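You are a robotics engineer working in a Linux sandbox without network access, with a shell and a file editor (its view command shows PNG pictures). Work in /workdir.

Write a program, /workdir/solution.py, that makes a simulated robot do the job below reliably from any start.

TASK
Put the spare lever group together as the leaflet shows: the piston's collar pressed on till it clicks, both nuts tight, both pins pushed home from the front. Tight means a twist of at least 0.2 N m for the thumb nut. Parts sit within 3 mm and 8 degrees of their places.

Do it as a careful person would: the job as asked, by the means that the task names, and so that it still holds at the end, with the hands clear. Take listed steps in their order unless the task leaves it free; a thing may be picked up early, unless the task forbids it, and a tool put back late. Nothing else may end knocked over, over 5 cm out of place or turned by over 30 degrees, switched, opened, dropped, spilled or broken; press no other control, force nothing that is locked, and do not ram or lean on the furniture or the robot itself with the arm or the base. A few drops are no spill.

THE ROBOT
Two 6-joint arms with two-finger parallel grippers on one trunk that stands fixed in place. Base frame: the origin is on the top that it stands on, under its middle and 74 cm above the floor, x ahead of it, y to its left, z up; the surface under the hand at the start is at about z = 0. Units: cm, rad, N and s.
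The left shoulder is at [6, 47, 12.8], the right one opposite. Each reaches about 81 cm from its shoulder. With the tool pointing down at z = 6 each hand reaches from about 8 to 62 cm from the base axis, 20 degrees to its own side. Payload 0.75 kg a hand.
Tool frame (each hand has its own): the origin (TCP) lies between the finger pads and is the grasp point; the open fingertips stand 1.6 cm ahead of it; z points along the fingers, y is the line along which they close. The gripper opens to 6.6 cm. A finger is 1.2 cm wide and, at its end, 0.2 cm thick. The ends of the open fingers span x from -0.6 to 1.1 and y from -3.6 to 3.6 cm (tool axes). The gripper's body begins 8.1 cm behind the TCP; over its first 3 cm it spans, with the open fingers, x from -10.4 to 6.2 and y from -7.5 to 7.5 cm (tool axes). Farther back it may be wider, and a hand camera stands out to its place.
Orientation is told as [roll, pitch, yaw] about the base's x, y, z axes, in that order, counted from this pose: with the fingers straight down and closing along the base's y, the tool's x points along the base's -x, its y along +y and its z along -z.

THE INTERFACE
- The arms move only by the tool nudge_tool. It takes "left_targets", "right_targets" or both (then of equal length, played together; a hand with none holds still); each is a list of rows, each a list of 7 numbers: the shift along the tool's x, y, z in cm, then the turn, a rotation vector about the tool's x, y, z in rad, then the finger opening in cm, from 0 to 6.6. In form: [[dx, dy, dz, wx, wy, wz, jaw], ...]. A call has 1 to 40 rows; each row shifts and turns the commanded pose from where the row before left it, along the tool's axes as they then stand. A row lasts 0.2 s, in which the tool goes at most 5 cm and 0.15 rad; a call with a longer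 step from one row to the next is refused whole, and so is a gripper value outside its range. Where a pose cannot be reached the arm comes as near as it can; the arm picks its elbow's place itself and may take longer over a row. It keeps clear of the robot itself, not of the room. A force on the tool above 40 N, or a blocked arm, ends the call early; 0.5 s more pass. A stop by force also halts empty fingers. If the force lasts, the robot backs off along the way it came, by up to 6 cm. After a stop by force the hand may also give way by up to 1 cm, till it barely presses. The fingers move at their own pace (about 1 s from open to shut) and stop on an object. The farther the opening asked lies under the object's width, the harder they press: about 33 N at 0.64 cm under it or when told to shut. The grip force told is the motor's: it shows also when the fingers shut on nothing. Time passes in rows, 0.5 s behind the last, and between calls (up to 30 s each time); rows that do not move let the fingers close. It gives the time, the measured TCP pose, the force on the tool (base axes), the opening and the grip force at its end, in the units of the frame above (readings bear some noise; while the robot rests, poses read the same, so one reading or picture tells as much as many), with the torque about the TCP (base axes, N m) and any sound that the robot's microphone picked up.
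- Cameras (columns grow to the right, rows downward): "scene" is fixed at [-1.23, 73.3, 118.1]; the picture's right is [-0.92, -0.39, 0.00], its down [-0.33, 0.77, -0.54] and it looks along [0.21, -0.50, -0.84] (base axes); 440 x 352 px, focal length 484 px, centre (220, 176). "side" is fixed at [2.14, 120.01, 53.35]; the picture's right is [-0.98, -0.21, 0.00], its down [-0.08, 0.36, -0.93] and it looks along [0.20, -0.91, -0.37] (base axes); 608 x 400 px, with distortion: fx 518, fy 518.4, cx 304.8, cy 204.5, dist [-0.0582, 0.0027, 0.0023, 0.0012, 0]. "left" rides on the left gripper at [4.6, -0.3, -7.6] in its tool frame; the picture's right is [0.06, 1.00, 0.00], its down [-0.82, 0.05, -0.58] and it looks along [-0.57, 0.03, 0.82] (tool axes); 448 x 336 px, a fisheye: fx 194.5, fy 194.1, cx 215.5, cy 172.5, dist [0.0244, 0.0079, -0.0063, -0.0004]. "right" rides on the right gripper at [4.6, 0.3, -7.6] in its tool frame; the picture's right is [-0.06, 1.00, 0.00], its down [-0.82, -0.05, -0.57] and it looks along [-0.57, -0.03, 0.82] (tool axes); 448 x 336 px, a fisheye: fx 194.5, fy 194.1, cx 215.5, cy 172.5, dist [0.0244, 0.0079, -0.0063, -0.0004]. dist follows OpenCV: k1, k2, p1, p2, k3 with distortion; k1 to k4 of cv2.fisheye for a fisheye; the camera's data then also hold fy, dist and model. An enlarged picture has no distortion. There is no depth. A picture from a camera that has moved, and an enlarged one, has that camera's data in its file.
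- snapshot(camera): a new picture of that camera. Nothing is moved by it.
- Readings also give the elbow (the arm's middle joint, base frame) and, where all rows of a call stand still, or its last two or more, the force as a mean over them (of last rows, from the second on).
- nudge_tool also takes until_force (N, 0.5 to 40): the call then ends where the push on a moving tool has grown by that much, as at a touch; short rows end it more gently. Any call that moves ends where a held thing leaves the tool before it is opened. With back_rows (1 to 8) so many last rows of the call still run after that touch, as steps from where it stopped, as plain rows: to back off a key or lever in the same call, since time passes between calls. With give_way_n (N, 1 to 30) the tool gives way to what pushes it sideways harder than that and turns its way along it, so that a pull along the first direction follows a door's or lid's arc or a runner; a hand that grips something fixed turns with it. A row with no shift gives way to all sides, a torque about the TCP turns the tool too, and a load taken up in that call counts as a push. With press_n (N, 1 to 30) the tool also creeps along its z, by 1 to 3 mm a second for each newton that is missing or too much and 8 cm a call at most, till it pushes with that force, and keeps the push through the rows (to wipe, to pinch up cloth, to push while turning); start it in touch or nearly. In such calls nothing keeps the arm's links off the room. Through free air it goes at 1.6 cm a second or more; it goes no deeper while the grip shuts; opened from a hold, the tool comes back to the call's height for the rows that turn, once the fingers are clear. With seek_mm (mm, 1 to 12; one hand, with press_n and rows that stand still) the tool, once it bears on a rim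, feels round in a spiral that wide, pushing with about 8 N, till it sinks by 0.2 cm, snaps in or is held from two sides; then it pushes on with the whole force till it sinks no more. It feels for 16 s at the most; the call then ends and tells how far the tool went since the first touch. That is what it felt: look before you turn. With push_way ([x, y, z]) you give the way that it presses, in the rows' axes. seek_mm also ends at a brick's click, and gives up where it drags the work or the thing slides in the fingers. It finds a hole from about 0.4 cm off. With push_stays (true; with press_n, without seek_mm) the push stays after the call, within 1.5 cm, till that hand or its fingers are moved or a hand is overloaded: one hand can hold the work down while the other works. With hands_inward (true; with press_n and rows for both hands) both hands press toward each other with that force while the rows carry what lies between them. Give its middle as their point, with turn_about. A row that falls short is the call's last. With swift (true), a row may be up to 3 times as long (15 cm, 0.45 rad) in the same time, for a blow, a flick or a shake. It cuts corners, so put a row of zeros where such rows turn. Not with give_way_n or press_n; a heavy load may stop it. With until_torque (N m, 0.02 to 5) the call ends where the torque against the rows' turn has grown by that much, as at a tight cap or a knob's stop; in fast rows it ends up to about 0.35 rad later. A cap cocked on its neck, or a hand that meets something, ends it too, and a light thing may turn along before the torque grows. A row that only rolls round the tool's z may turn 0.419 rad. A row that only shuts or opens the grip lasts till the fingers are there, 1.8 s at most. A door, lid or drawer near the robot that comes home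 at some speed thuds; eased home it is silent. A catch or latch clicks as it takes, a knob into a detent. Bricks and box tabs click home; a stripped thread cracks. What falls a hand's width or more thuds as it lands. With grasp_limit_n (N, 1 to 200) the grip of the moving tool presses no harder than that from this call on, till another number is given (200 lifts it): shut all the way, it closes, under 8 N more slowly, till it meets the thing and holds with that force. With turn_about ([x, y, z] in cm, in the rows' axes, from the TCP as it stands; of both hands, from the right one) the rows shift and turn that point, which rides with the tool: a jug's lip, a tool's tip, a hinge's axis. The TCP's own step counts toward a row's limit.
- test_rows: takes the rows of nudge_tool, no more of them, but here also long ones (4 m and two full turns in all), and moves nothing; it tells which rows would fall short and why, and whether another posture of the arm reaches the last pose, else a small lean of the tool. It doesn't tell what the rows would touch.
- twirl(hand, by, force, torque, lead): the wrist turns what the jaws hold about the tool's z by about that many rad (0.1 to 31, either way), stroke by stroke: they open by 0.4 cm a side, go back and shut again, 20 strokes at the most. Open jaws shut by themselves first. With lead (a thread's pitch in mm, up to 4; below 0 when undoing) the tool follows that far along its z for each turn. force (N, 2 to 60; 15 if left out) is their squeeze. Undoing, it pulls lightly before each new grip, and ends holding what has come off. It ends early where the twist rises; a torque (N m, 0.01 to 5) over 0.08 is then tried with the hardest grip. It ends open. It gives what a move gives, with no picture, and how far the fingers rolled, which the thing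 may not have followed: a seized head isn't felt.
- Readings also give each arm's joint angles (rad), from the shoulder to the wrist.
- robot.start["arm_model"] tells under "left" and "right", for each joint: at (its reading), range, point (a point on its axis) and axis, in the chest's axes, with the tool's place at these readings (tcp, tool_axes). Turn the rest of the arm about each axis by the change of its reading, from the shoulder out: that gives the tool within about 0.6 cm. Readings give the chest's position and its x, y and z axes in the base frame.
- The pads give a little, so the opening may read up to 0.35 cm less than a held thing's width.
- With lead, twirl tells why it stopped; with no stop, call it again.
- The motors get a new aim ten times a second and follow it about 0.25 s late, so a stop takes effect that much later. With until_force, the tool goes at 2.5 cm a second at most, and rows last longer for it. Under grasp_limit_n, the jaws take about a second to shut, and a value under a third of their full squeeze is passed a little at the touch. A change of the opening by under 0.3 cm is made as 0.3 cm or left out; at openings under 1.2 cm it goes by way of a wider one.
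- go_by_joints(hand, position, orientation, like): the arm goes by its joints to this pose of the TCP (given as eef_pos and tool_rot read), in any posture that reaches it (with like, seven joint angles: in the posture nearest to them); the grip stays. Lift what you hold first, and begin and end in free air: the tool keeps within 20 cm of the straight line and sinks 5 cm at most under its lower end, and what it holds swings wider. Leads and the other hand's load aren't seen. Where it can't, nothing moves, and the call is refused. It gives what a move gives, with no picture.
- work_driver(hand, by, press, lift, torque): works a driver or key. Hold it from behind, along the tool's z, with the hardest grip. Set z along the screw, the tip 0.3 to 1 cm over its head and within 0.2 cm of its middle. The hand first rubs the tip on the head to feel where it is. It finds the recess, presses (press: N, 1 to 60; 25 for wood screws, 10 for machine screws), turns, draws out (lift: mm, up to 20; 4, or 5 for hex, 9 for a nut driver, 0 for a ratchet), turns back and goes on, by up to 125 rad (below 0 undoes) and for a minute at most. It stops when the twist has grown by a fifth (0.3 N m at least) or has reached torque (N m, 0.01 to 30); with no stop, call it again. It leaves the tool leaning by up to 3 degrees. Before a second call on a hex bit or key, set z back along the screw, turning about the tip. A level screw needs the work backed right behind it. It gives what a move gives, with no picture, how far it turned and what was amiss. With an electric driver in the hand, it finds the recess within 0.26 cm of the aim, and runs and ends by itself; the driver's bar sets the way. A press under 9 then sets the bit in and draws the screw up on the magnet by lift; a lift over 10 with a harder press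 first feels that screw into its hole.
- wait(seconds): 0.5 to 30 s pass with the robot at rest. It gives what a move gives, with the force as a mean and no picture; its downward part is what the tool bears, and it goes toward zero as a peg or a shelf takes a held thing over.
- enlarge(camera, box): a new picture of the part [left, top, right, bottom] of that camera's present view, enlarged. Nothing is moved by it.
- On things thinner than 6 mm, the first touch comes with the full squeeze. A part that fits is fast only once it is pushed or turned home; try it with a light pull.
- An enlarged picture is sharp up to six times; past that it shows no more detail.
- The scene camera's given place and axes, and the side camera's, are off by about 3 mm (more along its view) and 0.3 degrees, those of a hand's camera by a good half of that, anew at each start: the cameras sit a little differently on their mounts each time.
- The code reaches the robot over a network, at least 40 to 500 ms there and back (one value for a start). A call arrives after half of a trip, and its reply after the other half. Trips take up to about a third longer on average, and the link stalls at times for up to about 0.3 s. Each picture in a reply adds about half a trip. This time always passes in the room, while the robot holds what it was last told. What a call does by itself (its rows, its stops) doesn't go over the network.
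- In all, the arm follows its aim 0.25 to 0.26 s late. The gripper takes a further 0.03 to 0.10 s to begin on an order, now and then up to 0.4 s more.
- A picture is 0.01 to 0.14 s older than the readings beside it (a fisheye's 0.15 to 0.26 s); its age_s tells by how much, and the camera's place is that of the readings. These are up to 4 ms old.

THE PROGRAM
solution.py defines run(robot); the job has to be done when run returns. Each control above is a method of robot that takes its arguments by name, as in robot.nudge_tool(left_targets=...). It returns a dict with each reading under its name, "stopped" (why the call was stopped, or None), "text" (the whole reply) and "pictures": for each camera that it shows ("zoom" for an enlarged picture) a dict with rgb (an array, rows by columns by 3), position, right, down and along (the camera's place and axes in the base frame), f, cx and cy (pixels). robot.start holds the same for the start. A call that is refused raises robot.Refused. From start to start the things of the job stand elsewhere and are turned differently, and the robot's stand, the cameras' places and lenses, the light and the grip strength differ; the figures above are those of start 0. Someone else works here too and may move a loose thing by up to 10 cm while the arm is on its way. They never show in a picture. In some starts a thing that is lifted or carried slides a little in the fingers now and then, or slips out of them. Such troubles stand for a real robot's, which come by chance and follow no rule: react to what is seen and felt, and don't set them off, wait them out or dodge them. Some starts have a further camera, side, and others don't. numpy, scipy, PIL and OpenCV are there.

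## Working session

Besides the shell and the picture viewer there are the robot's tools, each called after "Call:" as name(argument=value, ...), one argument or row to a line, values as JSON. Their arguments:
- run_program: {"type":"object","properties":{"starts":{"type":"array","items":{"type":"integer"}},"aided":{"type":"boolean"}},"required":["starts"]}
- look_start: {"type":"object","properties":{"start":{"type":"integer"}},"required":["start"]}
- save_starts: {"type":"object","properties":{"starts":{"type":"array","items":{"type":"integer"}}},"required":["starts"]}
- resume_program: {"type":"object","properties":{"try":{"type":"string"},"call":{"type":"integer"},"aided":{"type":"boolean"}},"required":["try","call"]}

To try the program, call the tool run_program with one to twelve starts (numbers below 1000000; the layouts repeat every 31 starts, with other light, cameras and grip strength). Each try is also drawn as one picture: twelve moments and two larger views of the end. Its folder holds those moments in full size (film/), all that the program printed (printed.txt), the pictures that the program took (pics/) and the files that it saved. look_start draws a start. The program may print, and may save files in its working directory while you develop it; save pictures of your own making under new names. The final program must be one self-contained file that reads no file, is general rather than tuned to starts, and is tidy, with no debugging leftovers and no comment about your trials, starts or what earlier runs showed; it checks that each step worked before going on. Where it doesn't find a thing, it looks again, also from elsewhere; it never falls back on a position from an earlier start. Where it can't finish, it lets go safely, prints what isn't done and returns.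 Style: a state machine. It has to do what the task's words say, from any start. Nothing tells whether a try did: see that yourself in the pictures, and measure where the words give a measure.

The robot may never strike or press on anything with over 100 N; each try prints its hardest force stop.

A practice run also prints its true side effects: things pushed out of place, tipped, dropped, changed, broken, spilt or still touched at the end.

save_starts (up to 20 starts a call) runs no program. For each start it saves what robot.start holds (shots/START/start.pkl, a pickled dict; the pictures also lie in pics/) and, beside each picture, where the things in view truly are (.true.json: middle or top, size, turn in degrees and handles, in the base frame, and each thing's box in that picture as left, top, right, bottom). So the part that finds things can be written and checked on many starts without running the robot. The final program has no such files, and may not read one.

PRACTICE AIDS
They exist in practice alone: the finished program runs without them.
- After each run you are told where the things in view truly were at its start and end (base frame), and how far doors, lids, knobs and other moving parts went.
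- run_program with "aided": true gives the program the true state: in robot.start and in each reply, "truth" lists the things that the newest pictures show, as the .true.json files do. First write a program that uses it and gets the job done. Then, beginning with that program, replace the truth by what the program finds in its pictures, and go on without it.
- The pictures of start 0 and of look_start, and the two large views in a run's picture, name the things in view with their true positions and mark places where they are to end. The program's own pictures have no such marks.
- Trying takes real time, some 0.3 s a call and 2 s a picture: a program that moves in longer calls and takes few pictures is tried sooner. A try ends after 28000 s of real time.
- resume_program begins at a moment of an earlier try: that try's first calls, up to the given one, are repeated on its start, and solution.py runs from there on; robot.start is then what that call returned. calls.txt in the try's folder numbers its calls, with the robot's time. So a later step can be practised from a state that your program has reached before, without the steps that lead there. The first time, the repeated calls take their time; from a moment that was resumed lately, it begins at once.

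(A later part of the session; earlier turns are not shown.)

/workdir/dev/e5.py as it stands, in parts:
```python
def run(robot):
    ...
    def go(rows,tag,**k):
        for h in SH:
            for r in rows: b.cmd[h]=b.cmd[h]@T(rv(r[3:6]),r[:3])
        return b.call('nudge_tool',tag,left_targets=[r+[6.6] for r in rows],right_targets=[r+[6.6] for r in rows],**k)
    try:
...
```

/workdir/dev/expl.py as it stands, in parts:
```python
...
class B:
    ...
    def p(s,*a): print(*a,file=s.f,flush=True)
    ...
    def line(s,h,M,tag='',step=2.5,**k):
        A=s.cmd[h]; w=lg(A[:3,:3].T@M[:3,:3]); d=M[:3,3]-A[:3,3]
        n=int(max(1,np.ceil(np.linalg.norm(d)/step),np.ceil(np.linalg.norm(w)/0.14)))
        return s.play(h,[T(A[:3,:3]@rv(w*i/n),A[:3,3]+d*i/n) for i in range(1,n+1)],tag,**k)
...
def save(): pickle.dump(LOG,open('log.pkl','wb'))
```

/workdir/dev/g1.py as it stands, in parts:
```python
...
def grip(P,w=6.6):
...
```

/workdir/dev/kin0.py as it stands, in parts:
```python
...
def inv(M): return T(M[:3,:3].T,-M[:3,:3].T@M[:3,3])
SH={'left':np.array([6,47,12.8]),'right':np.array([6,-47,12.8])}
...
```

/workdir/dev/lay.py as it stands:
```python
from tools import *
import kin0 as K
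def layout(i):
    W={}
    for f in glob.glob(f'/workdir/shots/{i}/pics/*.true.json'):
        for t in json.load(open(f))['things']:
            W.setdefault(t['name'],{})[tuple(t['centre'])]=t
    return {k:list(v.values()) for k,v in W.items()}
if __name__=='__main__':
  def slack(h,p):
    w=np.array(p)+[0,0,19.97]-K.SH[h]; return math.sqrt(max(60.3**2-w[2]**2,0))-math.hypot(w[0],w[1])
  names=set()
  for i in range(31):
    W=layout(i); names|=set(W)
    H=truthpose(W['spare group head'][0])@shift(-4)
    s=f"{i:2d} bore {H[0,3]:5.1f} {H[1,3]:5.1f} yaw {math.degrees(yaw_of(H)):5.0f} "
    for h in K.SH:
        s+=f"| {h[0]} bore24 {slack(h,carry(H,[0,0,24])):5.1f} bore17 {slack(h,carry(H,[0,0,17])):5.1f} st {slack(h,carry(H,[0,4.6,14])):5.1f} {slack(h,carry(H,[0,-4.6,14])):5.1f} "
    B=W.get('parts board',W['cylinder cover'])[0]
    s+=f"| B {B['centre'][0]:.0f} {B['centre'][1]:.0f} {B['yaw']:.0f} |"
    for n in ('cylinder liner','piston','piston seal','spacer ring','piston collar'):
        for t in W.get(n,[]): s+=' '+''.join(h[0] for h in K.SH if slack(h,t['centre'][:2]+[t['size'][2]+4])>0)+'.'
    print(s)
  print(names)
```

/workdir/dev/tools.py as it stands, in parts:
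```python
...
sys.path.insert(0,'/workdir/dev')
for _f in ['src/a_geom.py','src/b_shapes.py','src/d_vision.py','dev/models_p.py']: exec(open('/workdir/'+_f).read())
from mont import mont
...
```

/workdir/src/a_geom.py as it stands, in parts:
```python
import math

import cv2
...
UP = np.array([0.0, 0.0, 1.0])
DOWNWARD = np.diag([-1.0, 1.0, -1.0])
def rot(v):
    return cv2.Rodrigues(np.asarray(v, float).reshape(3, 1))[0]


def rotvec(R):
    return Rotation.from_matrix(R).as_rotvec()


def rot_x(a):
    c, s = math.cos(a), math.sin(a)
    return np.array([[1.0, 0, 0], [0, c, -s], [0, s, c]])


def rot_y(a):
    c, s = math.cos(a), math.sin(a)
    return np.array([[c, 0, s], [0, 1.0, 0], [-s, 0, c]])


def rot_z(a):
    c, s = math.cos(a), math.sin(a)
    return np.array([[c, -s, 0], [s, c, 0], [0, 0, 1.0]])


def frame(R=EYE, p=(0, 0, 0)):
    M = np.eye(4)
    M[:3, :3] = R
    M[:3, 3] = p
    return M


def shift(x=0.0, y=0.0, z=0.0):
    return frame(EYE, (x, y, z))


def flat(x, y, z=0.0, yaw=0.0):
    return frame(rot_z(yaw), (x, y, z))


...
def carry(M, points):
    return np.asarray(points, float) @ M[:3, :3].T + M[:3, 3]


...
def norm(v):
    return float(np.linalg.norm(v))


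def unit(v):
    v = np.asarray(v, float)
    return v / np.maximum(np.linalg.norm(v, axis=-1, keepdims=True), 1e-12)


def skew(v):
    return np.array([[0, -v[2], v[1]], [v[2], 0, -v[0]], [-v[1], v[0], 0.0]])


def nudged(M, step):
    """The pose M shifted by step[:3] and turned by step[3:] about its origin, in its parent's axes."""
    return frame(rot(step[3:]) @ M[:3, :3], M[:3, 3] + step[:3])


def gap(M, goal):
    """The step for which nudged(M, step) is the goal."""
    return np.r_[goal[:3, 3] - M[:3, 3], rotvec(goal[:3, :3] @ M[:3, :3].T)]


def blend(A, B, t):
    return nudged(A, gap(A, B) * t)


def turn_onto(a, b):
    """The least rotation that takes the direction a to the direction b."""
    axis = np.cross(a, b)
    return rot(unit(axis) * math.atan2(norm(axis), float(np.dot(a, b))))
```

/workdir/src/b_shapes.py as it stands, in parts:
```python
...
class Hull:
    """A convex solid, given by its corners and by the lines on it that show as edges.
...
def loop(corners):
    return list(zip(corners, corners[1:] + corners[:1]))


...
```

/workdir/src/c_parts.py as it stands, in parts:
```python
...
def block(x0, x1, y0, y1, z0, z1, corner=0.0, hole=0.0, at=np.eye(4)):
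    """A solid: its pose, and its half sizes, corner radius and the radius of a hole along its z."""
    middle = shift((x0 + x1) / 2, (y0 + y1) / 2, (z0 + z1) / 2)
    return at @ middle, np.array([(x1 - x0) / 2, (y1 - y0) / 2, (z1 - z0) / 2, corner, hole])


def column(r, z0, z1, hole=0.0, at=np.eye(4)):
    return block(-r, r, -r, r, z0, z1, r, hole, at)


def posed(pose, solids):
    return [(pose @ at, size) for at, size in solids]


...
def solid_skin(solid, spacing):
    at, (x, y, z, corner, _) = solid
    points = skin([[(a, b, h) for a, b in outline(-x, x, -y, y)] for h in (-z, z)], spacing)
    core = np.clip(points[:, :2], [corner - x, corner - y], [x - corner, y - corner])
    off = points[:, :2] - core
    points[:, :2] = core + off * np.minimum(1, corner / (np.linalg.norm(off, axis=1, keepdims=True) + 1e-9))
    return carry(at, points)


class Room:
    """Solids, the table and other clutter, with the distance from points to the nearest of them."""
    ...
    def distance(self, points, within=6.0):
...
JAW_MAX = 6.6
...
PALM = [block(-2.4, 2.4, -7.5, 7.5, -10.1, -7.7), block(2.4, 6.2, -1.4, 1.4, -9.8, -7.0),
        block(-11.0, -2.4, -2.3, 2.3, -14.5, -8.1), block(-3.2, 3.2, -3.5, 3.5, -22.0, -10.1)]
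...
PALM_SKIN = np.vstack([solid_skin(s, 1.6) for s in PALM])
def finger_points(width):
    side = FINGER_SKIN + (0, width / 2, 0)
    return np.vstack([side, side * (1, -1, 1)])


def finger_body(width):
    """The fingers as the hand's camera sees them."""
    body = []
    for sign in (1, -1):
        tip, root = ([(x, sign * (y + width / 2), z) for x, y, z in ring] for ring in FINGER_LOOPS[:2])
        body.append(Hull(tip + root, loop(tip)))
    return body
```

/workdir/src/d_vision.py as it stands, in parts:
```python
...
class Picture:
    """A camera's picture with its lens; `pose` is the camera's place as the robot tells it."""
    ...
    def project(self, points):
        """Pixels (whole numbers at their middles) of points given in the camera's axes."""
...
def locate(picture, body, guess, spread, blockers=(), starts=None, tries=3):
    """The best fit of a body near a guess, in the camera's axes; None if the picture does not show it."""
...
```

View /tmp/m.png

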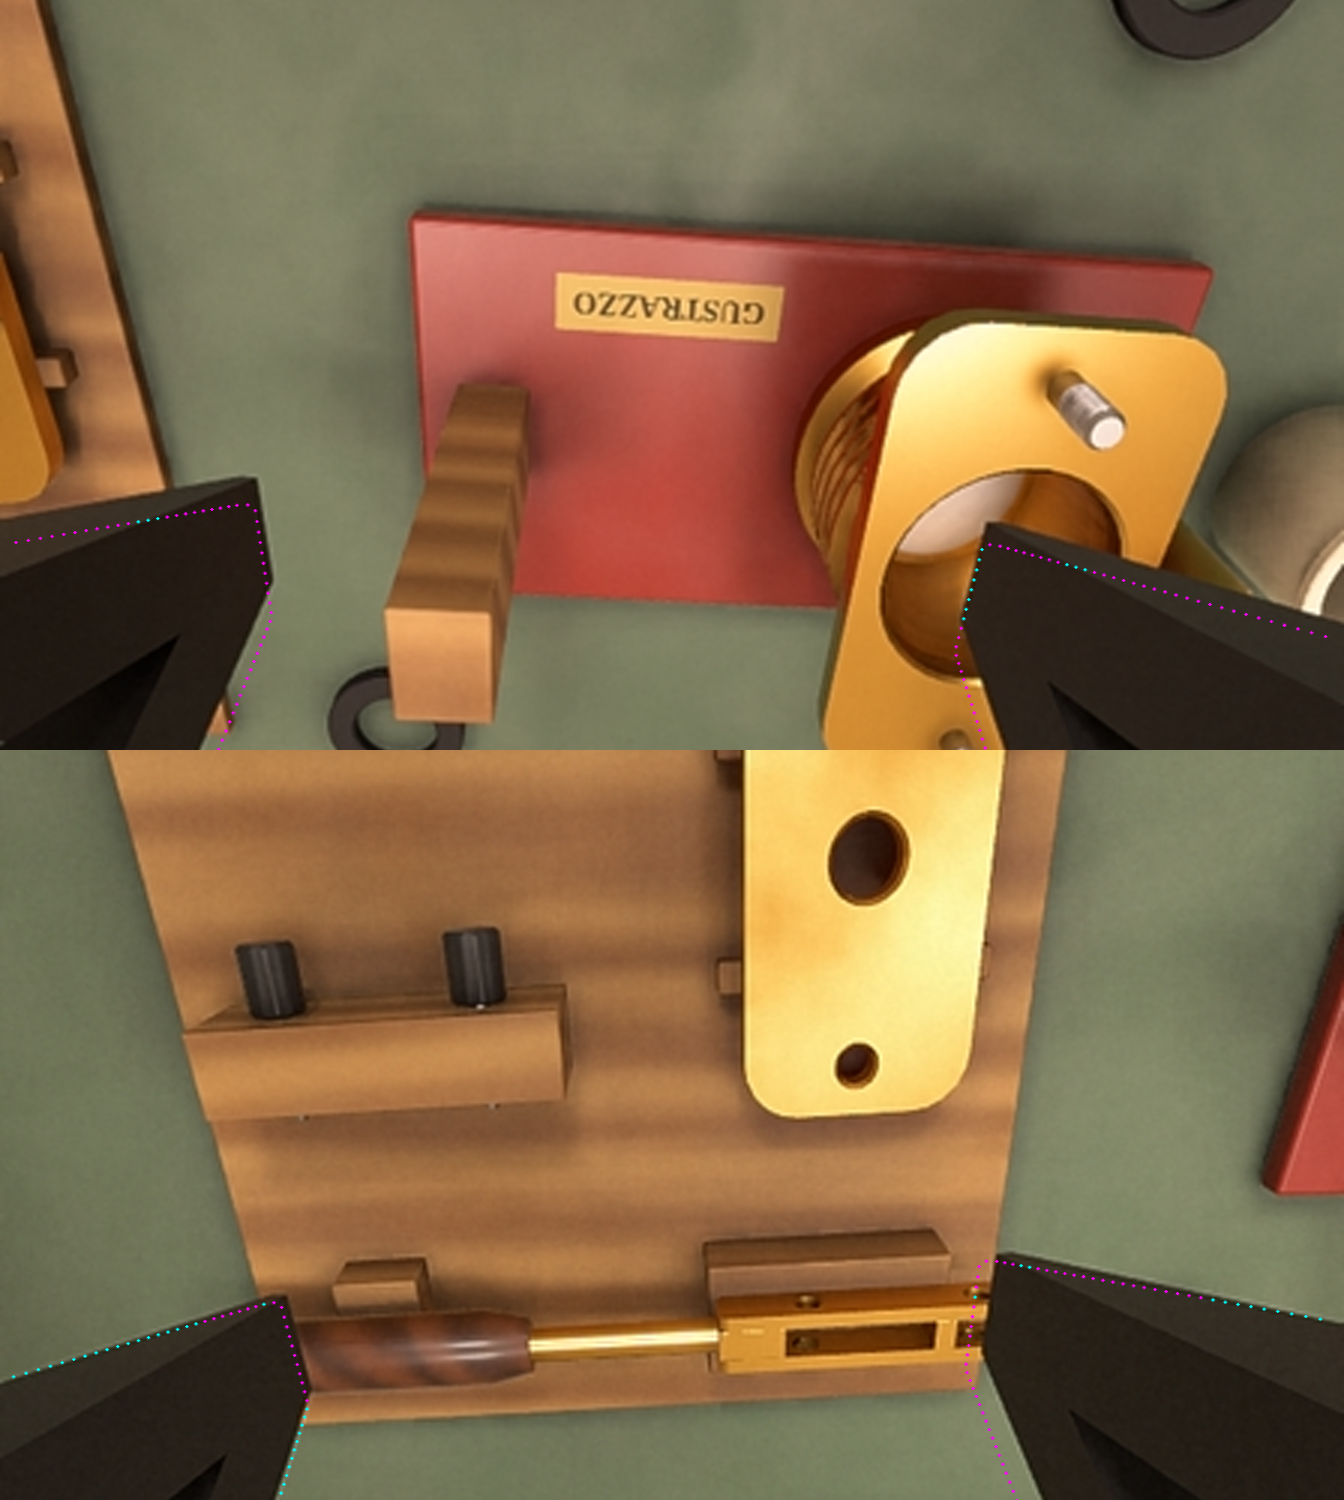

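```bash
cd /workdir && python3 - <<'E'
s=open('src/c_parts.py').read()
s=s.replace("""    at, (x, y, z, corner, _) = solid
""","""    at, (x, y, z, corner, hole) = solid
""").replace("""    return carry(at, points)


class Room""","""    return carry(at, points[np.hypot(points[:, 0], points[:, 1]) >= hole])


class Room""")
s=s.replace("body.append(Hull(tip + root, loop(tip)))","""half = [np.add(a, b) / 2 for a, b in zip(tip, root)]
        body.append(Hull(tip + root, [(tip[2], tip[3]), (tip[0], half[0]), (tip[2], half[2])]))""")
open('src/c_parts.py','w').write(s)
E
cat > src/e_belief.py <<'E'
# ---------------------------------------------------------------- what is believed about poses

def spread(across, up, tilt, turn):
    """A pose's covariance from the standard deviations of its shifts and turns."""
    return np.diag([across, across, up, tilt, tilt, turn]) ** 2


def lever_to(point, origin):
    """Takes a shift and a turn about `origin` to the shift of `point` and that turn."""
    A = np.eye(6)
    A[:3, 3:] = -skew(point - origin)
    return A


def in_axes(R):
    return np.kron(np.eye(2), R)


class Belief:
    """One Kalman filter over the arms' joint offsets, the cameras' mounts and the poses of the things."""

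    def __init__(self):
        self.members, self.cov = [], np.zeros((0, 0))

    def enrol(self, member):
        self.members.append(member)
        self.cov = np.pad(self.cov, (0, 6))
        return slice(len(self.cov) - 6, len(self.cov))

    def restart(self, member, cov):
        self.cov[member.slot] = self.cov[:, member.slot] = 0
        self.loosen(member, cov)

    def loosen(self, member, cov):
        self.cov[member.slot, member.slot] += cov

    def expect(self, camera, thing):
        """The thing's pose in the camera's axes, the covariance of that, and its slopes by the filter's state."""
        C, M = camera.world(), thing.world()
        slopes = in_axes(C[:3, :3].T) @ (thing.slopes(M[:3, 3]) - camera.slopes(M[:3, 3]))
        guess = inv(C) @ M
        wobble = lever_to(guess[:3, 3], np.zeros(3))
        noise = wobble @ spread(0.015, 0.015, 0.001, 0.001) @ wobble.T + spread(0.01, 0.01, 0.002, 0.002)
        return guess, slopes @ self.cov @ slopes.T + noise, slopes

    def learn(self, expected, fit):
        """Take in a fit that was made with the expected pose and its covariance as the prior."""
        guess, cov, slopes = expected
        gain = self.cov @ slopes.T
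        step = gain @ np.linalg.solve(cov, gap(guess, fit.pose))
        self.cov -= gain @ np.linalg.solve(np.eye(6) + fit.info @ cov, fit.info) @ gain.T
        self.cov = (self.cov + self.cov.T) / 2
        for member in self.members:
            member.correct(step[member.slot])


class Node:
    """Something with an uncertain pose in its holder's frame, or in the base frame if it has no holder."""

    def __init__(self, belief, pose, cov, holder=None):
        self.belief, self.slot = belief, belief.enrol(self)
        self.put(pose, cov, holder)

    def put(self, pose, cov, holder=None):
        self.pose, self.holder = pose, holder
        self.belief.restart(self, cov)

    def world(self):
        return self.holder.world() @ self.pose if self.holder else self.pose

    def slopes(self, point):
        """How a point that rides on this node shifts and turns for a step of the filter's state."""
        slopes = self.holder.slopes(point) if self.holder else np.zeros((6, len(self.belief.cov)))
        axes = self.holder.world()[:3, :3] if self.holder else EYE
        slopes[:, self.slot] += lever_to(point, self.world()[:3, 3]) @ in_axes(axes)
        return slopes

    def correct(self, step):
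        self.pose = nudged(self.pose, step)


class Thing(Node):
    def __init__(self, belief, kind, pose, cov, holder=None):
        super().__init__(belief, pose, cov, holder)
        self.kind, self.lost = kind, False

    def points(self):
        return carry(self.world(), self.kind.points)

    def middle(self):
        return carry(self.world(), self.kind.middle)

    def solids(self):
        return posed(self.world(), self.kind.solids)


class Camera(Node):
    """A camera, fixed or on a hand; `lens` is its picture from the start."""

    def __init__(self, belief, name, data, arm=None):
        self.name, self.lens = name, Picture(data)
        self.told = inv(arm.world()) @ self.lens.pose if arm else self.lens.pose
        super().__init__(belief, self.told, spread(0.17, 0.17, 0.003, 0.003) if arm else spread(0.4, 0.5, 0.006, 0.006), arm)


E
cat > src/f_arms.py <<'E'
# ---------------------------------------------------------------- the arms

UPPER_ARM, ELBOW_SET, FOREARM, HAND = 30.585, 0.1961, 30.0, 19.97
JOINT_LOW = np.array([-2.9, -1.6, ELBOW_SET + 0.3, -2.9, 0.3, -2.93])
JOINT_HIGH = np.array([2.9, 1.15, 2.98, 2.9, 2.13, 2.93])


def arm_frames(shoulder, q):
    """The tool's pose for these joint angles, with a point on each joint's axis and that axis."""
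    waist = rot_z(q[0])
    forearm = waist @ rot_y(q[1] + q[2])
    elbow = shoulder + waist @ rot_y(q[1] + ELBOW_SET)[:, 2] * UPPER_ARM
    wrist = elbow + forearm[:, 2] * FOREARM
    rolled = forearm @ rot_z(q[3])
    R = rolled @ rot_y(q[4]) @ rot_z(q[5])
    return (frame(R, wrist + R[:, 2] * HAND), [shoulder, shoulder, elbow, wrist, wrist, wrist],
            [UP, waist[:, 1], waist[:, 1], forearm[:, 2], rolled[:, 1], R[:, 2]])


def arm_angles(shoulder, pose):
    """The joint angles for a pose, with the elbow up and the wrist bent forward; out of reach, the arm is straight."""
    x, y, z = pose[:3, 3] - pose[:3, 2] * HAND - shoulder
    c = (x * x + y * y + z * z - UPPER_ARM ** 2 - FOREARM ** 2) / (2 * UPPER_ARM * FOREARM)
    bend = math.acos(min(1.0, max(-1.0, c)))
    waist = math.atan2(y, x)
    rise = math.atan2(math.hypot(x, y), z) - math.atan2(FOREARM * math.sin(bend), UPPER_ARM + FOREARM * math.cos(bend))
    N = (rot_z(waist) @ rot_y(rise + bend)).T @ pose[:3, :3]
    return np.array([waist, rise - ELBOW_SET, bend + ELBOW_SET, math.atan2(N[1, 2], N[0, 2]),
                     math.acos(min(1.0, max(-1.0, N[2, 2]))), math.atan2(N[2, 1], -N[2, 0])])


class Arm:
    """An arm whose joints stand off their readings by `offsets`, and trail their aims by the friction `band`."""

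    CREEP_S = 25.0

    def __init__(self, name, robot, belief):
        self.name, self.robot, self.belief = name, robot, belief
        self.shoulder = np.array(robot.start["chest position"]).round(1) + robot.start["arm_model"][name]["point"][1]
        self.offsets, self.slot = np.zeros(6), belief.enrol(self)
        belief.restart(self, np.diag([0.02, 0.015, 0.02, 0.045, 0.035, 0.035]) ** 2)
        self.band = np.radians([0.1, 0.7, 0.4, 0.15, 0.3, 0.06])
        self.side, self.time = np.zeros(6), robot.start["t"]
        self.jaw, self.held = JAW_MAX, None
        self.read(robot.start)

    def read(self, reply):
        roll, pitch, yaw = reply[self.name + "_tool_rot"]
        self.read_pose(frame(rot_z(yaw) @ rot_y(pitch) @ rot_x(roll) @ DOWNWARD, reply[self.name + "_eef_pos"]))
        self.width = reply[self.name + "_width"]
        self.force = np.array(reply.get(self.name + "_mean force", reply[self.name + "_wrist_force"]))
        self.moment = np.array(reply[self.name + "_moment"])
        self.side *= math.exp((self.time - reply["t"]) / self.CREEP_S)
        self.time = reply["t"]

    def read_pose(self, pose):
        self.reading = arm_angles(self.shoulder, pose)

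    @property
    def q(self):
        return self.reading + self.offsets

    def pose_at(self, q):
        return arm_frames(self.shoulder, q)[0]

    def world(self):
        return self.pose_at(self.q)

    def slopes(self, point):
        slopes = np.zeros((6, len(self.belief.cov)))
        _, points, axes = arm_frames(self.shoulder, self.q)
        slopes[:, self.slot] = np.vstack([np.cross(axes, point - np.array(points)).T, np.transpose(axes)])
        return slopes

    def correct(self, step):
        self.offsets = self.offsets + step

    def reach(self, pose, slack=0.0):
        """The joint angles for a true pose, or None if they would come near a limit."""
        q = arm_angles(self.shoulder, pose)
        reading = q - self.offsets
        fine = (reading > JOINT_LOW - slack).all() and (reading < JOINT_HIGH + slack).all()
        return q if fine and q[2] > ELBOW_SET + 0.01 else None

    def outline_at(self, q, width):
        """Points on the fingers, on the rest of the hand and along the arm's middle line, in the base frame."""
        pose, points, _ = arm_frames(self.shoulder, q)
        links = np.vstack([np.linspace(points[1], points[2], 7)[4:], np.linspace(points[2], points[3], 9)])
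        return carry(pose, finger_points(width)), carry(pose, PALM_SKIN), links

    def solids(self):
        pose, points, _ = arm_frames(self.shoulder, self.q)
        solids = posed(pose, PALM + [block(-2.9, 2.5, -6.1, 6.1, -7.7, 1.6)])
        for a, b in ((points[1], points[2]), (points[2], points[3])):
            solids.append(column(5.0, -4.0, norm(b - a) + 3.0, at=frame(turn_onto(UP, unit(b - a)), a)))
        return solids

    def rows_through(self, postures, speed):
        """Rows along straight lines in joint space, with each joint's aim led by its friction; and the last lead."""
        side, here = self.side, self.reading
        aims = [self.pose_at(here + side * self.band)]
        for q in postures:
            change = q - self.offsets - here
            side = np.clip(side + change / np.radians(0.06), -1, 1)
            for count in itertools.count(1):
                t = np.arange(1, count + 1) / count
                t = t if count < 4 or len(postures) > 4 else t - 0.1 * np.sin(2 * math.pi * t)
                leg = [self.pose_at(here + change * s + side * self.band) for s in t]
                steps = [gap(a, b) for a, b in zip(aims[-1:] + leg, leg)]
                if all(norm(s[:3]) < max(speed, 2.5 * (i == 0)) and norm(s[3:]) < 0.14 for i, s in enumerate(steps)) \
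                        or count > 400:
                    break
            aims, here = aims + leg, here + change
        steps = [inv(a) @ b for a, b in zip(aims, aims[1:])]
        return [[*map(float, s[:3, 3]), *map(float, rotvec(s[:3, :3]))] for s in steps], side


E
```

```text
(no output)
```

```bash
cd /workdir/dev && python3 - <<'E'
from lay import *
out=[]
for i in range(31):
    W=layout(i)
    for n in ('cylinder liner','piston','piston seal','spacer ring','piston collar','thumb nut'):
        for t in W.get(n,[]):
            c=np.array(t['centre']); out.append((min(norm(c[:2]-K.SH[h][:2]) for h in K.SH),norm(c[:2]),i,n,c[:2]))
out.sort(key=lambda x:x[0]); [print(round(o[0],1),o[2:]) for o in out[:7]]
out.sort(key=lambda x:x[1]); [print(round(o[1],1),o[2:]) for o in out[:5]]
out.sort(key=lambda x:-x[4][0]); [print(o[2:]) for o in out[:5]]
# ortho views
ims=[]
for i in (10,3,13,25,30,9):
    s=pickle.load(open(f'/workdir/shots/{i}/start.pkl','rb')); p=Picture(s['pictures']['scene'])
    y,x=np.meshgrid(np.arange(70,-70,-.25),np.arange(80,-20,-.25))
    uv=p.project(carry(inv(p.pose),np.stack([x,y,0*x],-1))).astype(np.float32)
    im=cv2.remap(p.rgb,uv,None,cv2.INTER_LINEAR)
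    for g in range(-60,70,20): cv2.line(im,(int((70-g)*4),0),(int((70-g)*4),400),(255,255,0) if g==0 else (200,200,200),1)
    for g in range(0,80,20): cv2.line(im,(0,int((80-g)*4)),(560,int((80-g)*4)),(255,255,0) if g==0 else (200,200,200),1)
    ims.append(im)
from PIL import Image
Image.fromarray(np.vstack([np.hstack(ims[i:i+2]) for i in (0,2,4)])).save('/tmp/m.png')
E
```

```text
13.5 (10, 'piston seal', array([13.1, 35.5]))
13.7 (3, 'thumb nut', array([ 19.3, -43.9]))
14.4 (17, 'thumb nut', array([ 15.6, -36.2]))
15.1 (13, 'thumb nut', array([ 16.1, -35.8]))
15.5 (28, 'thumb nut', array([ 16. , -35.1]))
15.8 (17, 'piston seal', array([12.6, 32.6]))
16.0 (6, 'thumb nut', array([ 13.6, -32.9]))
10.9 (30, 'piston seal', array([10.8,  1.2]))
13.0 (17, 'piston seal', array([ 4.6, 12.2]))
14.0 (5, 'piston seal', array([13.9,  1.3]))
14.1 (29, 'piston seal', array([13.1, -5.2]))
16.1 (28, 'cylinder liner', array([12.3, 10.4]))
(23, 'cylinder liner', array([49.5, -5.7]))
(16, 'piston collar', array([49.3, 21.4]))
(4, 'piston', array([49.2, 34.8]))
(2, 'piston', array([49.1, 34.1]))
(11, 'spacer ring', array([49. , 16.5]))
```

View /tmp/m.png

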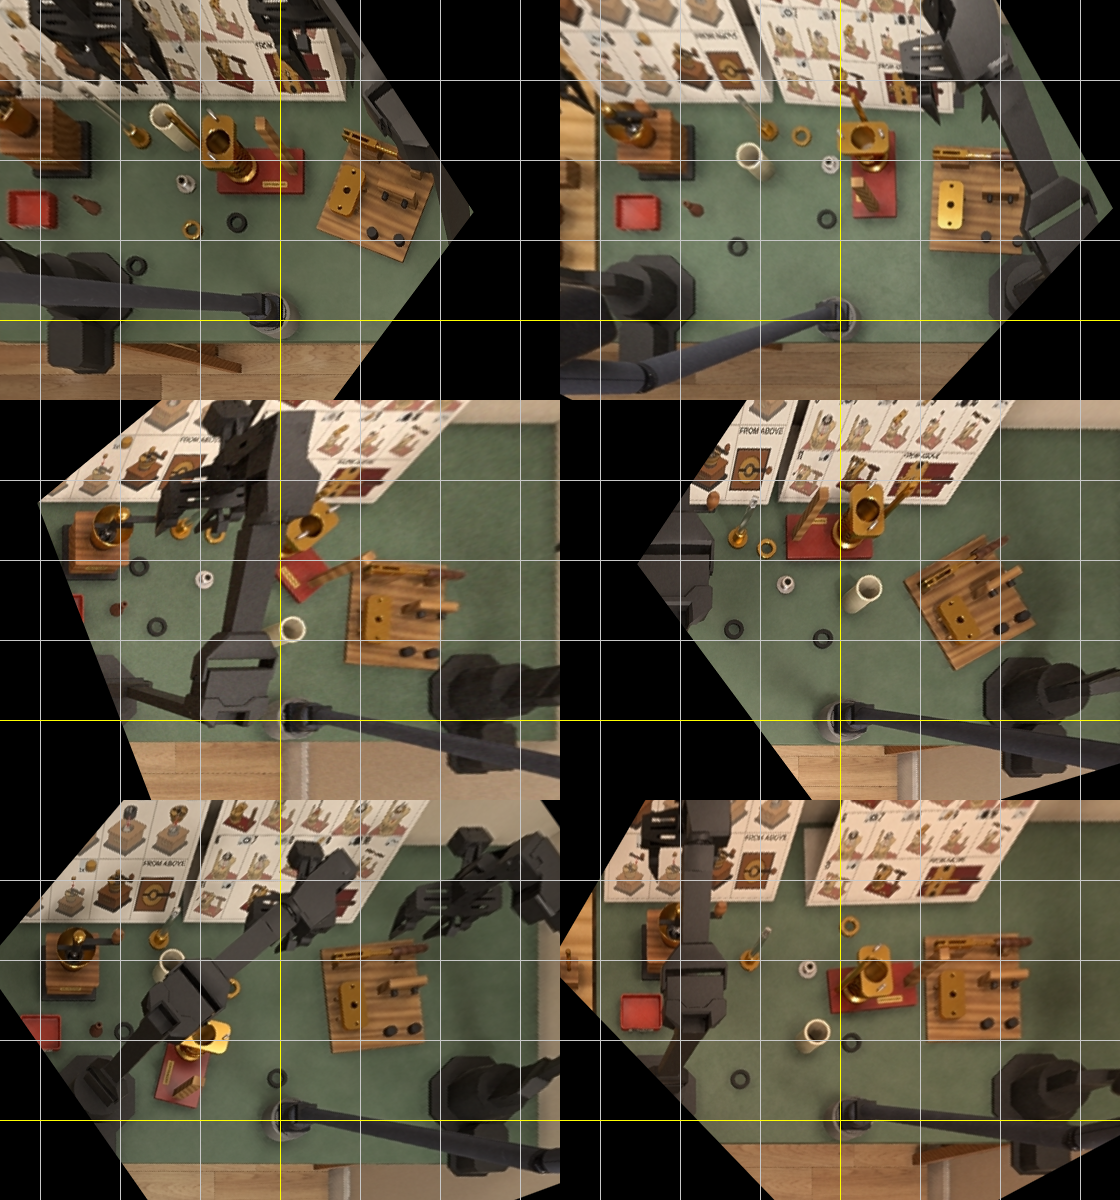

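```bash
cd /workdir/dev && python3 - <<'E'
from lay import *
ims=[]
P=[]
for i in range(31):
    s=pickle.load(open(f'/workdir/shots/{i}/start.pkl','rb')); P.append((i,s['pictures']['scene']['position'].round(0).tolist(),s['pictures']['side']['position'].round(0).tolist()))
P.sort(key=lambda p:-p[1][0]); print(P[:6]); P.sort(key=lambda p:p[1][2]); print(P[:4])
for i in (10,3,P[0][0],max(P,key=lambda p:p[1][0])[0]):
    s=pickle.load(open(f'/workdir/shots/{i}/start.pkl','rb')); p=Picture(s['pictures']['side']); im=p.rgb.copy()
    for z in range(0,80,10):
        u=p.project(carry(inv(p.pose),[0,0,z])); cv2.circle(im,tuple(u.astype(int)),2,(255,255,0),-1)
    ims.append(im)
from PIL import Image
Image.fromarray(np.vstack([np.hstack(ims[i:i+2]) for i in (0,2)])).save('/tmp/m.png')
E
```

```text
[(15, [63.0, 34.0, 89.0], [-18.0, 145.0, 45.0]), (11, [62.0, 42.0, 90.0], [-1.0, 79.0, 54.0]), (12, [59.0, -47.0, 83.0], [-6.0, 13.0, 136.0]), (27, [55.0, 104.0, 85.0], [-45.0, 141.0, 77.0]), (16, [47.0, 76.0, 65.0], [-35.0, 101.0, 64.0]), (0, [-1.0, 73.0, 118.0], [2.0, 120.0, 53.0])]
[(16, [47.0, 76.0, 65.0], [-35.0, 101.0, 64.0]), (26, [-37.0, 52.0, 66.0], [-4.0, -23.0, 103.0]), (22, [-22.0, 65.0, 72.0], [44.0, 88.0, 52.0]), (4, [-20.0, -42.0, 82.0], [40.0, 86.0, 34.0])]
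```

View /tmp/m.png

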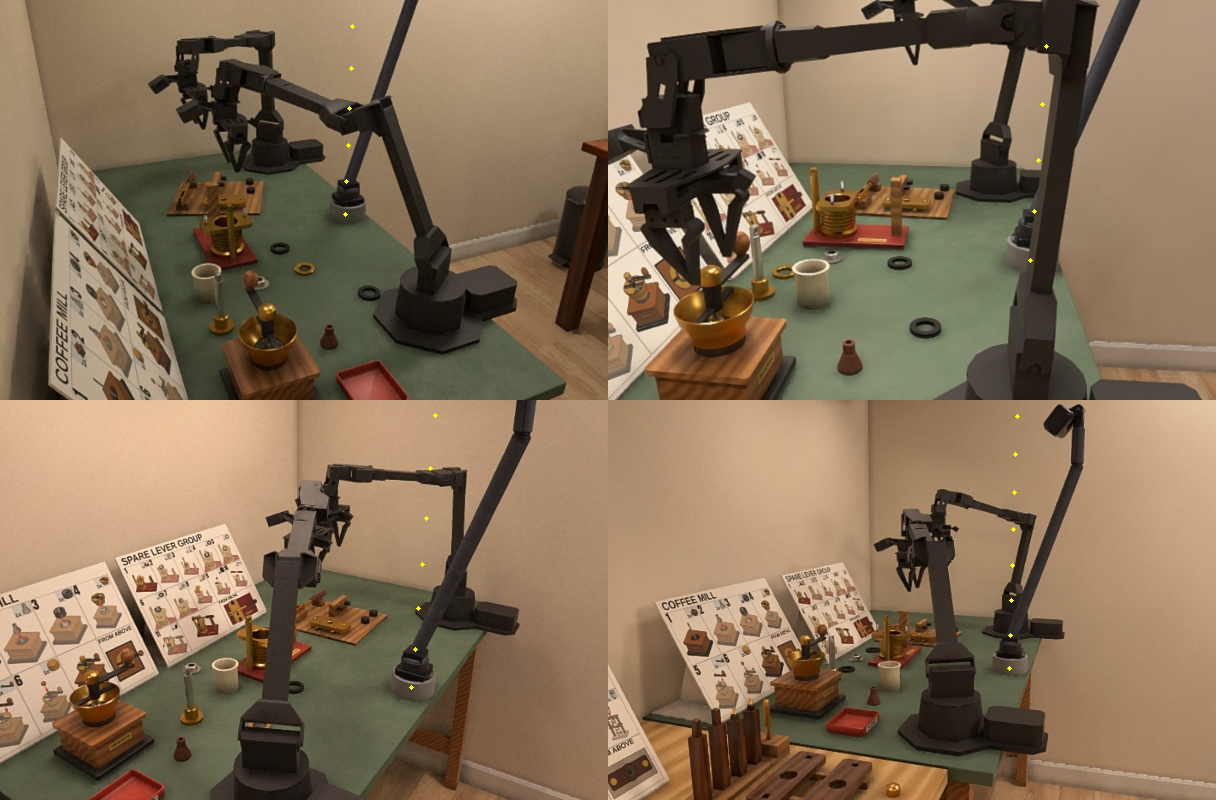

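```bash
cd /workdir && python3 - <<'E'
s=open('src/f_arms.py').read()
s=s.replace("""    def __init__(self, name, robot, belief):
        self.name, self.robot, self.belief = name, robot, belief
        self.shoulder = np.array(robot.start["chest position"]).round(1) + robot.start["arm_model"][name]["point"][1]
""","""    def __init__(self, name, start, belief):
        self.name, self.belief = name, belief
        self.shoulder = np.round(start["chest position"], 1) + start["arm_model"][name]["point"][1]
""").replace("""        self.band = np.radians([0.1, 0.7, 0.4, 0.15, 0.3, 0.06])
        self.side, self.time = np.zeros(6), robot.start["t"]
        self.jaw, self.held = JAW_MAX, None
        self.read(robot.start)
""","""        self.band, self.side, self.time = self.USUAL_BAND.copy(), np.zeros(6), start["t"]
        self.jaw, self.held = JAW_MAX, None
        self.read(start)
        self.camera = Camera(belief, name, start["pictures"][name], self)
        self.fingers = Node(belief, np.eye(4), spread(0.03, 0.03, 0.004, 0.004), self)
""").replace("""    CREEP_S = 25.0
""","""    USUAL_BAND = np.radians([0.1, 0.7, 0.4, 0.15, 0.3, 0.06])
    CREEP_S = 25.0
""")
s=s.rstrip()+'''

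    def learn_friction(self, goal, change, side):
        """After a short move in free air: a joint that turned round and fell short has more friction than thought."""
        turned = (self.side * side < -0.3) & (np.abs(change) > np.radians(0.25))
        if np.abs(change).max() < 0.15:
            short = (goal - self.q) * side / np.maximum(np.abs(side - self.side), 1)
            self.band = np.clip(self.band + 0.3 * turned * short, 0.2 * self.USUAL_BAND, 2.0 * self.USUAL_BAND)


'''
open('src/f_arms.py','w').write(s)
s=open('src/a_geom.py').read()
s=s.replace("import math\n","import itertools\nimport math\n")
open('src/a_geom.py','w').write(s)
E
cat > src/g_plan.py <<'E'
# ---------------------------------------------------------------- grips

class Grip:
    """The tool's pose in a part's frame, the part's width there, and how much this grip is to be avoided."""

    def __init__(self, pose, width, cost):
        self.pose, self.width, self.cost = pose, width, cost


def pinch(point, width, lean, azimuth=0.0, depth=0.0, cost=0.0, at=np.eye(4)):
    """A grip from above, leaning about the line along which the fingers close; their ends go `depth` past `point`."""
    R = rot_z(azimuth) @ DOWNWARD @ rot_y(math.radians(lean))
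    return Grip(at @ frame(R, point + R @ (depth * UP - PINCH)), width, cost)


def grips_for(kind):
    def upright(z, width, leans=(0, 8, -8, 16, -16, 24, -24, 32, -32, -40), x=0.0, y=0.0, cost=0.0, depth=0.0, **more):
        return [pinch((x, y, z + (0 if depth else 0.45 * abs(math.sin(math.radians(lean))))), width, lean, depth=depth,
                      cost=cost + (lean / 30) ** 2, **more) for lean in leans]

    if kind is LINER:
        return upright(6.25, 6.0, depth=1.1)
    if kind is PISTON:
        return upright(11.2, 0.8) + [g for a in range(12) for g in upright(9.6, 1.6, azimuth=a * math.pi / 12, cost=0.6)]
    if kind in (SEAL, SPACER):
        return upright(0.25, 2 * kind.high[0])
    if kind is COLLAR:
        return upright(0.7, 2.7)
    if kind is NUT:
        return upright(0.7, 2.6)
    if kind is COVER:
        return [g for y in np.arange(-3.5, 3.6, 0.5) for g in upright(
            0.25, 5.8, range(-45, 36, 5), y=y, azimuth=math.pi / 2, cost=(y / 2) ** 2)]
    if kind is LEVER:
        return [g for a in (0, math.pi) for g in upright(-0.3, 1.68, x=1.7, azimuth=a)]
    return [pinch((0, 0, 0.95), 1.38, sign * lean, depth=0.35, cost=((lean - 50) / 40) ** 2, at=frame(rot_x(math.pi)))
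            for lean in (75, 65, 55, 45, 30, 15) for sign in (1, -1)]


def turns_of(kind, count=24):
    """The turns about its z that leave a part as it is."""
    return [flat(0, 0, 0, a) for a in np.linspace(0, 2 * math.pi, kind.symmetry or count, endpoint=False)]


# ---------------------------------------------------------------- postures and ways

FINGER_ROOM = np.tile(np.minimum(0.25 * (PINCH[2] - FINGER_SKIN[:, 2]), 1.2) + 0.1, 2)
LINK_RADIUS, FREE_AIR, TRAVEL_HEIGHT = 4.5, 1.8, 15.0
NO_LOAD = np.zeros((0, 3))


def posture_cost(q):
    """Low for postures far from the joints' limits, with the forearm little rolled."""
    near = np.minimum(q - JOINT_LOW, JOINT_HIGH - q) / (0.3, 0.2, 0.35, 0.3, 0.3, 0.4)
    return float((np.maximum(1 - near, 0) ** 2).sum() + 0.03 * q[5] ** 2 + 0.2 * q[3] ** 2)


def link_clearance(arm, links, room):
    away = np.linalg.norm(links[:, :2] - arm.shoulder[:2], axis=1) > 18
    return room.distance(links[away], 10.0).min() - LINK_RADIUS if away.any() else 5.0


def elbow_room(arm, q, width, room, own=None):
    """The least share of the room that each part of the hand would like; `own` is the thing between the fingers."""
    fingers, palm, links = arm.outline_at(q, width)
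    shares = [(room.distance(fingers, 2.0) / FINGER_ROOM).min(), room.distance(palm, 3.0).min() / 2.5,
              link_clearance(arm, links, room) / 2.5]
    return min(shares + ([own.distance(palm, 1.5).min() / 1.0] if own else []))


def clearance(arm, q, width, room, load):
    fingers, palm, links = arm.outline_at(q, width)
    points = np.vstack([fingers[::3], palm, carry(arm.pose_at(q), load)])
    return min(room.distance(points).min(), link_clearance(arm, links, room) + 1.0)


def leaned_into_reach(arm, tool, pivot):
    """The posture for a pose, with the hand leaning toward the shoulder about `pivot` if it has to."""
    axis = unit(np.cross(pivot - arm.shoulder, UP))
    for lean in np.radians(np.arange(0, 36, 1.5)):
        q = arm.reach(shift(*pivot) @ frame(rot(axis * lean)) @ shift(*-pivot) @ tool)
        if q is not None:
            return q
    return None


def way_out(arm, tool, back, width, room, load=NO_LOAD, rise=0.0):
    """Postures from a pose out into free air: straight by `back`, then up by `rise` at least. None if there is no way."""
    way = [arm.reach(shift(*back * t) @ tool, 0.06) for t in np.linspace(0, 1, int(norm(back) / 1.5) + 2)]
    if any(q is None for q in way):
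        return None
    tool = shift(*back) @ tool
    hanging = carry(tool, np.vstack([load, PINCH]))
    pivot = np.r_[carry(tool, PINCH)[:2], hanging[:, 2].min()]
    for height in np.arange(1.5, 26, 1.5):
        q = leaned_into_reach(arm, shift(z=height) @ tool, pivot + UP * height)
        if q is None or elbow_room(arm, q, width, room) < 0.15:
            return None
        way.append(q)
        if height >= rise and clearance(arm, q, width, room, load) >= FREE_AIR:
            return way
    return None


class Stand:
    """How an arm stands to hold a part at some pose: the part's turn, the way out from there, and the cost."""

    def __init__(self, turn, way, cost):
        self.turn, self.way, self.cost = turn, way, cost


def best_stand(arm, pose, kind, grip, back, width, room, loaded, limit=9.0, turns=None):
    """The best way to hold a part of this kind at `pose` with this grip, or None."""
    options = []
    for turn in turns or turns_of(kind):
        q = arm.reach(pose @ turn @ grip.pose)
        if q is not None and arm.reach(shift(*back) @ pose @ turn @ grip.pose) is not None:
            options.append((posture_cost(q), q, turn))
    own = Room(posed(pose, kind.solids), table=False)
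    load = carry(inv(grip.pose), kind.points) if loaded else NO_LOAD
    rated = []
    for cost, q, turn in sorted(options, key=lambda o: o[0]):
        if cost < min([limit] + [r[0] + 0.3 for r in rated]):
            share = elbow_room(arm, q, width, room, own)
            if share > 0.25:
                rated.append((cost + 4 * max(0.0, 1 - share) ** 2, turn))
    for cost, turn in sorted(rated, key=lambda r: r[0])[:4]:
        way = cost < limit and way_out(arm, pose @ turn @ grip.pose, back, width, room, load)
        if way:
            return Stand(turn, way, cost)
    return None


def lowest(arm, q, load):
    return carry(arm.pose_at(q), np.vstack([load, PINCH]))[:, 2].min()


def raised(arm, q, load, height):
    """The posture with the arm swung up about the shoulder till all that hangs is above `height`."""
    q = q.copy()
    while lowest(arm, q, load) < height and q[1] > JOINT_LOW[1] + 0.3:
        q[1] -= 0.03
        q[4] = min(q[4] + 0.03, max(q[4], JOINT_HIGH[4] - 0.05))
        if q[1] + q[2] > 2.2:
            q[2] -= 0.03
            q[4] = min(q[4] + 0.03, JOINT_HIGH[4] - 0.05)
    return q


def free_way(arm, postures, width, room, load):
    """Whether straight lines in joint space through these postures keep clear, by more away from the ends."""
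    ends = [arm.pose_at(q)[:3, 3] for q in (postures[0], postures[-1])]
    spare = [min(FREE_AIR, clearance(arm, q, width, room, load)) - 0.4 for q in (postures[0], postures[-1])]
    for a, b in zip(postures, postures[1:]):
        count = int(np.abs((b - a) * (55, 55, 40, 20, 20, 12)).max() / 2.0) + 1
        for t in np.arange(1, count + 1) / count:
            q = a + (b - a) * t
            here = arm.pose_at(q)[:3, 3]
            wanted = min([3.0] + [s + 0.2 * norm(here - end) for s, end in zip(spare, ends)])
            if clearance(arm, q, width, room, load) < wanted:
                return False
    return True


def route(arm, goal, width, room, load):
    """Postures that take the arm from where it is to `goal`, over the top of what stands on the table."""
    start = arm.q
    near = norm(arm.pose_at(start)[:3, 3] - arm.pose_at(goal)[:3, 3]) < 7
    options = [[]] if near else []
    options += [[raised(arm, q, load, TRAVEL_HEIGHT + more) for q in (start, goal)] for more in (0, 4, 8, 13)]
    for pull in (0.3, 0.6):
        for more in (4, 10):
            high = [raised(arm, q, load, TRAVEL_HEIGHT + more) for q in (start, goal)]
            drawn = [raised(arm, q + (0, -pull, pull, 0, 0, 0), load, TRAVEL_HEIGHT + more) for q in high]
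            options.append([high[0], *np.clip(drawn, JOINT_LOW, JOINT_HIGH), high[1]])
    for stops in options:
        if free_way(arm, [start, *stops, goal], width, room, load):
            postures = [start, *stops, goal]
            return [b for a, b in zip(postures, postures[1:]) if np.abs(b - a).max() > 1e-6]
    return None


E
cat > src/i_cell.py <<'E'
# ---------------------------------------------------------------- the robot and its table

class Trouble(Exception):
    """A step did not go as meant."""


class Cell:
    """The robot with what is known of the things before it: moving, looking and gripping."""

    def __init__(self, robot):
        self.robot, self.belief = robot, Belief()
        self.arms = [Arm(name, robot.start, self.belief) for name in ("left", "right")]
        self.fixed_cameras = [Camera(self.belief, name, data) for name, data in robot.start["pictures"].items()
                              if name not in ("left", "right")]
        self.things, self.clutter, self.heard = [], None, ""

    def add(self, kind, pose, cov, holder=None):
        self.things.append(Thing(self.belief, kind, pose, cov, holder))
        return self.things[-1]

    def other(self, arm):
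        return self.arms[arm is self.arms[0]]

    def room(self, arm, without=(), alone=False):
        """All that the arm has to keep clear of; `alone` takes the other arm to be out of the way."""
        solids = [column(4.7, 0, 6), column(3.3, 6, 24)]
        for each in self.arms:
            base = shift(*each.shoulder[:2])
            solids += [column(10.5, 0, 0.9, at=base), column(6.5, 0, 8, at=base), column(5, 8, 18, at=base)]
        solids += [s for t in self.things if not (t in without or t.lost or t is arm.held) for s in t.solids()]
        return Room(solids + ([] if alone else self.other(arm).solids()), self.clutter)

    # moving

    def note(self, reply):
        for arm in self.arms:
            arm.read(reply)
        self.heard += " ".join(line for line in reply["text"].lower().splitlines() if "sound" in line or "heard" in line)
        return reply

    def play(self, arm, rows, **options):
        for first in range(0, len(rows), 40):
            reply = self.note(self.robot.nudge_tool(
                **{arm.name + "_targets": [row + [arm.jaw] for row in rows[first:first + 40]]}, **options))
            if reply["stopped"]:
                arm.side = np.zeros(6)
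                raise Trouble(f"the {arm.name} arm stopped: {reply['stopped']}")

    def drive(self, arm, postures, speed, free=True):
        """Move through postures at `speed` cm a row."""
        before = arm.q
        rows, side = arm.rows_through(postures, speed)
        self.play(arm, rows + [[0.0] * 6])
        if free and len(postures) == 1:
            arm.learn_friction(postures[-1], postures[-1] - before, side)
        arm.side = side
        self.belief.loosen(arm, np.eye(6) * 1e-6 * min(1.0, np.abs(arm.q - before).max() / 0.5 + 0.01))

    def load_of(self, arm):
        return carry(arm.held.pose, arm.held.kind.points) if arm.held else NO_LOAD

    def travel(self, arm, goal):
        """Go to a posture in free air."""
        postures = route(arm, goal, max(arm.width, arm.jaw), self.room(arm), self.load_of(arm))
        if postures is None:
            raise Trouble(f"no free way for the {arm.name} arm")
        if len(postures) > 1:
            self.drive(arm, postures[:-1], 3.2)
        if postures:
            self.drive(arm, postures[-1:], 2.5)

    def miss(self, arm, goal, point, way):
        """How far `point` (in the tool's frame) is off its goal across and along `way`, and the turn that is left."""
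        here = arm.world()
        off = carry(goal, point) - carry(here, point)
        return norm(off - way * (off @ way)), float(off @ way), norm(gap(here, goal)[3:])

    def settle(self, arm, goal, point=PINCH, way=-UP, tolerance=0.06, tries=5):
        """Correct the tool's pose till `point` is where it should be."""
        q = arm.reach(goal, 0.1)
        if q is None:
            raise Trouble(f"out of the {arm.name} arm's reach")
        for _ in range(tries):
            across, along, turn = self.miss(arm, goal, point, way)
            if across < tolerance and abs(along) < 1.5 * tolerance and turn < 0.15 * tolerance:
                break
            self.drive(arm, [q], 0.6)

    def ease(self, arm, goal, step, point=PINCH, stall=0.8):
        """Go straight to a pose in corrected steps; gives up when the shortfalls add up to `stall`, and tells what is left."""
        start = arm.world()
        line = carry(goal, point) - carry(start, point)
        way, count = unit(line), max(1, int(math.ceil(norm(line) / step - 0.2)))
        first, last = start @ shift(*point), goal @ shift(*point)
        lag, done = 0.0, 0
        while done < count + 3:
            done += 1
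            pose = blend(first, last, min(1.0, done / count)) @ shift(*-np.array(point))
            q = arm.reach(pose, 0.1)
            if q is None:
                raise Trouble(f"out of the {arm.name} arm's reach")
            self.drive(arm, [q], step / 2, free=False)
            short = self.miss(arm, pose, point, way)[1]
            lag = lag + short if short > 0.12 else 0.0
            if lag > stall or done >= count and short < 0.12:
                break
        return self.miss(arm, goal, point, way)[1]

    def set_jaw(self, arm, width, rows=1, **options):
        arm.jaw = float(np.clip(width, 0, JAW_MAX))
        self.play(arm, [[0.0] * 6] * rows, **options)

    # looking

    def picture(self, camera, points=None, least=60):
        """A new picture; enlarged round these points, if there are any."""
        if points is None:
            picture = Picture(self.robot.snapshot(camera=camera.name)["pictures"][camera.name])
        else:
            lens = camera.lens
            uv = lens.project(carry(inv(camera.world()), points))
            low, high = uv.min(0) - 8, uv.max(0) + 8
            grow = np.maximum(least - (high - low), 0) / 2
            limits = ((lens.centre - (130, 170), lens.centre + (130, 110)) if lens.lens == "fisheye"
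                      else ((0, 0), (lens.width, lens.height)))
            low = np.clip(low - grow, np.maximum(limits[0], 0), np.subtract(limits[1], least))
            high = np.clip(high + grow, low + least, limits[1])
            reply = self.robot.enlarge(camera=camera.name, box=[int(v) for v in (*low, *high)])
            picture = Picture(reply["pictures"]["zoom"])
        if camera.holder:
            camera.holder.read_pose(picture.pose @ inv(camera.told))
        return picture

    def blockers(self, camera, thing):
        """What may hide a part of this thing from the camera, in the camera's axes."""
        back = inv(camera.world())
        found = []
        if camera.holder:
            found.append((inv(camera.pose), finger_body(camera.holder.width)))
        aim = carry(back, thing.middle())
        for other in self.things:
            spot = carry(back, other.middle())
            apart = math.acos(np.clip(unit(aim) @ unit(spot), -1, 1))
            sizes = sum(math.asin(min(1.0, t.kind.radius / norm(p))) for t, p in ((thing, aim), (other, spot)))
            if other is not thing and not other.lost and apart < sizes + 0.05:
                found.append((back @ other.world(), other.kind.body))
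        return found

    def measure(self, picture, camera, thing, least=0.42):
        """Fit a thing to the picture near where it is believed to be, and learn from that; None if it isn't there."""
        expected = self.belief.expect(camera, thing)
        fit = locate(picture, thing.kind.body, *expected[:2], self.blockers(camera, thing))
        if fit is None or fit.count < 20 or fit.score < least:
            return None
        off = gap(expected[0], fit.pose)
        if off @ np.linalg.solve(expected[1], off) > 40:
            return None
        self.belief.learn(expected, fit)
        return fit

    def measure_fingers(self, arm):
        """Learn how the camera sits on the hand from where it sees the fingertips."""
        tips = carry(arm.world(), [(x, y * (arm.width / 2 + 1.5), z) for x, z in ((-1.5, 0), (1.5, 1.6)) for y in (1, -1)])
        picture = self.picture(arm.camera, tips)
        expected = self.belief.expect(arm.camera, arm.fingers)
        fit = locate(picture, finger_body(arm.width), *expected[:2])
        if fit and fit.score > 0.55:
            self.belief.learn(expected, fit)


E
```

```text
(no output)
```

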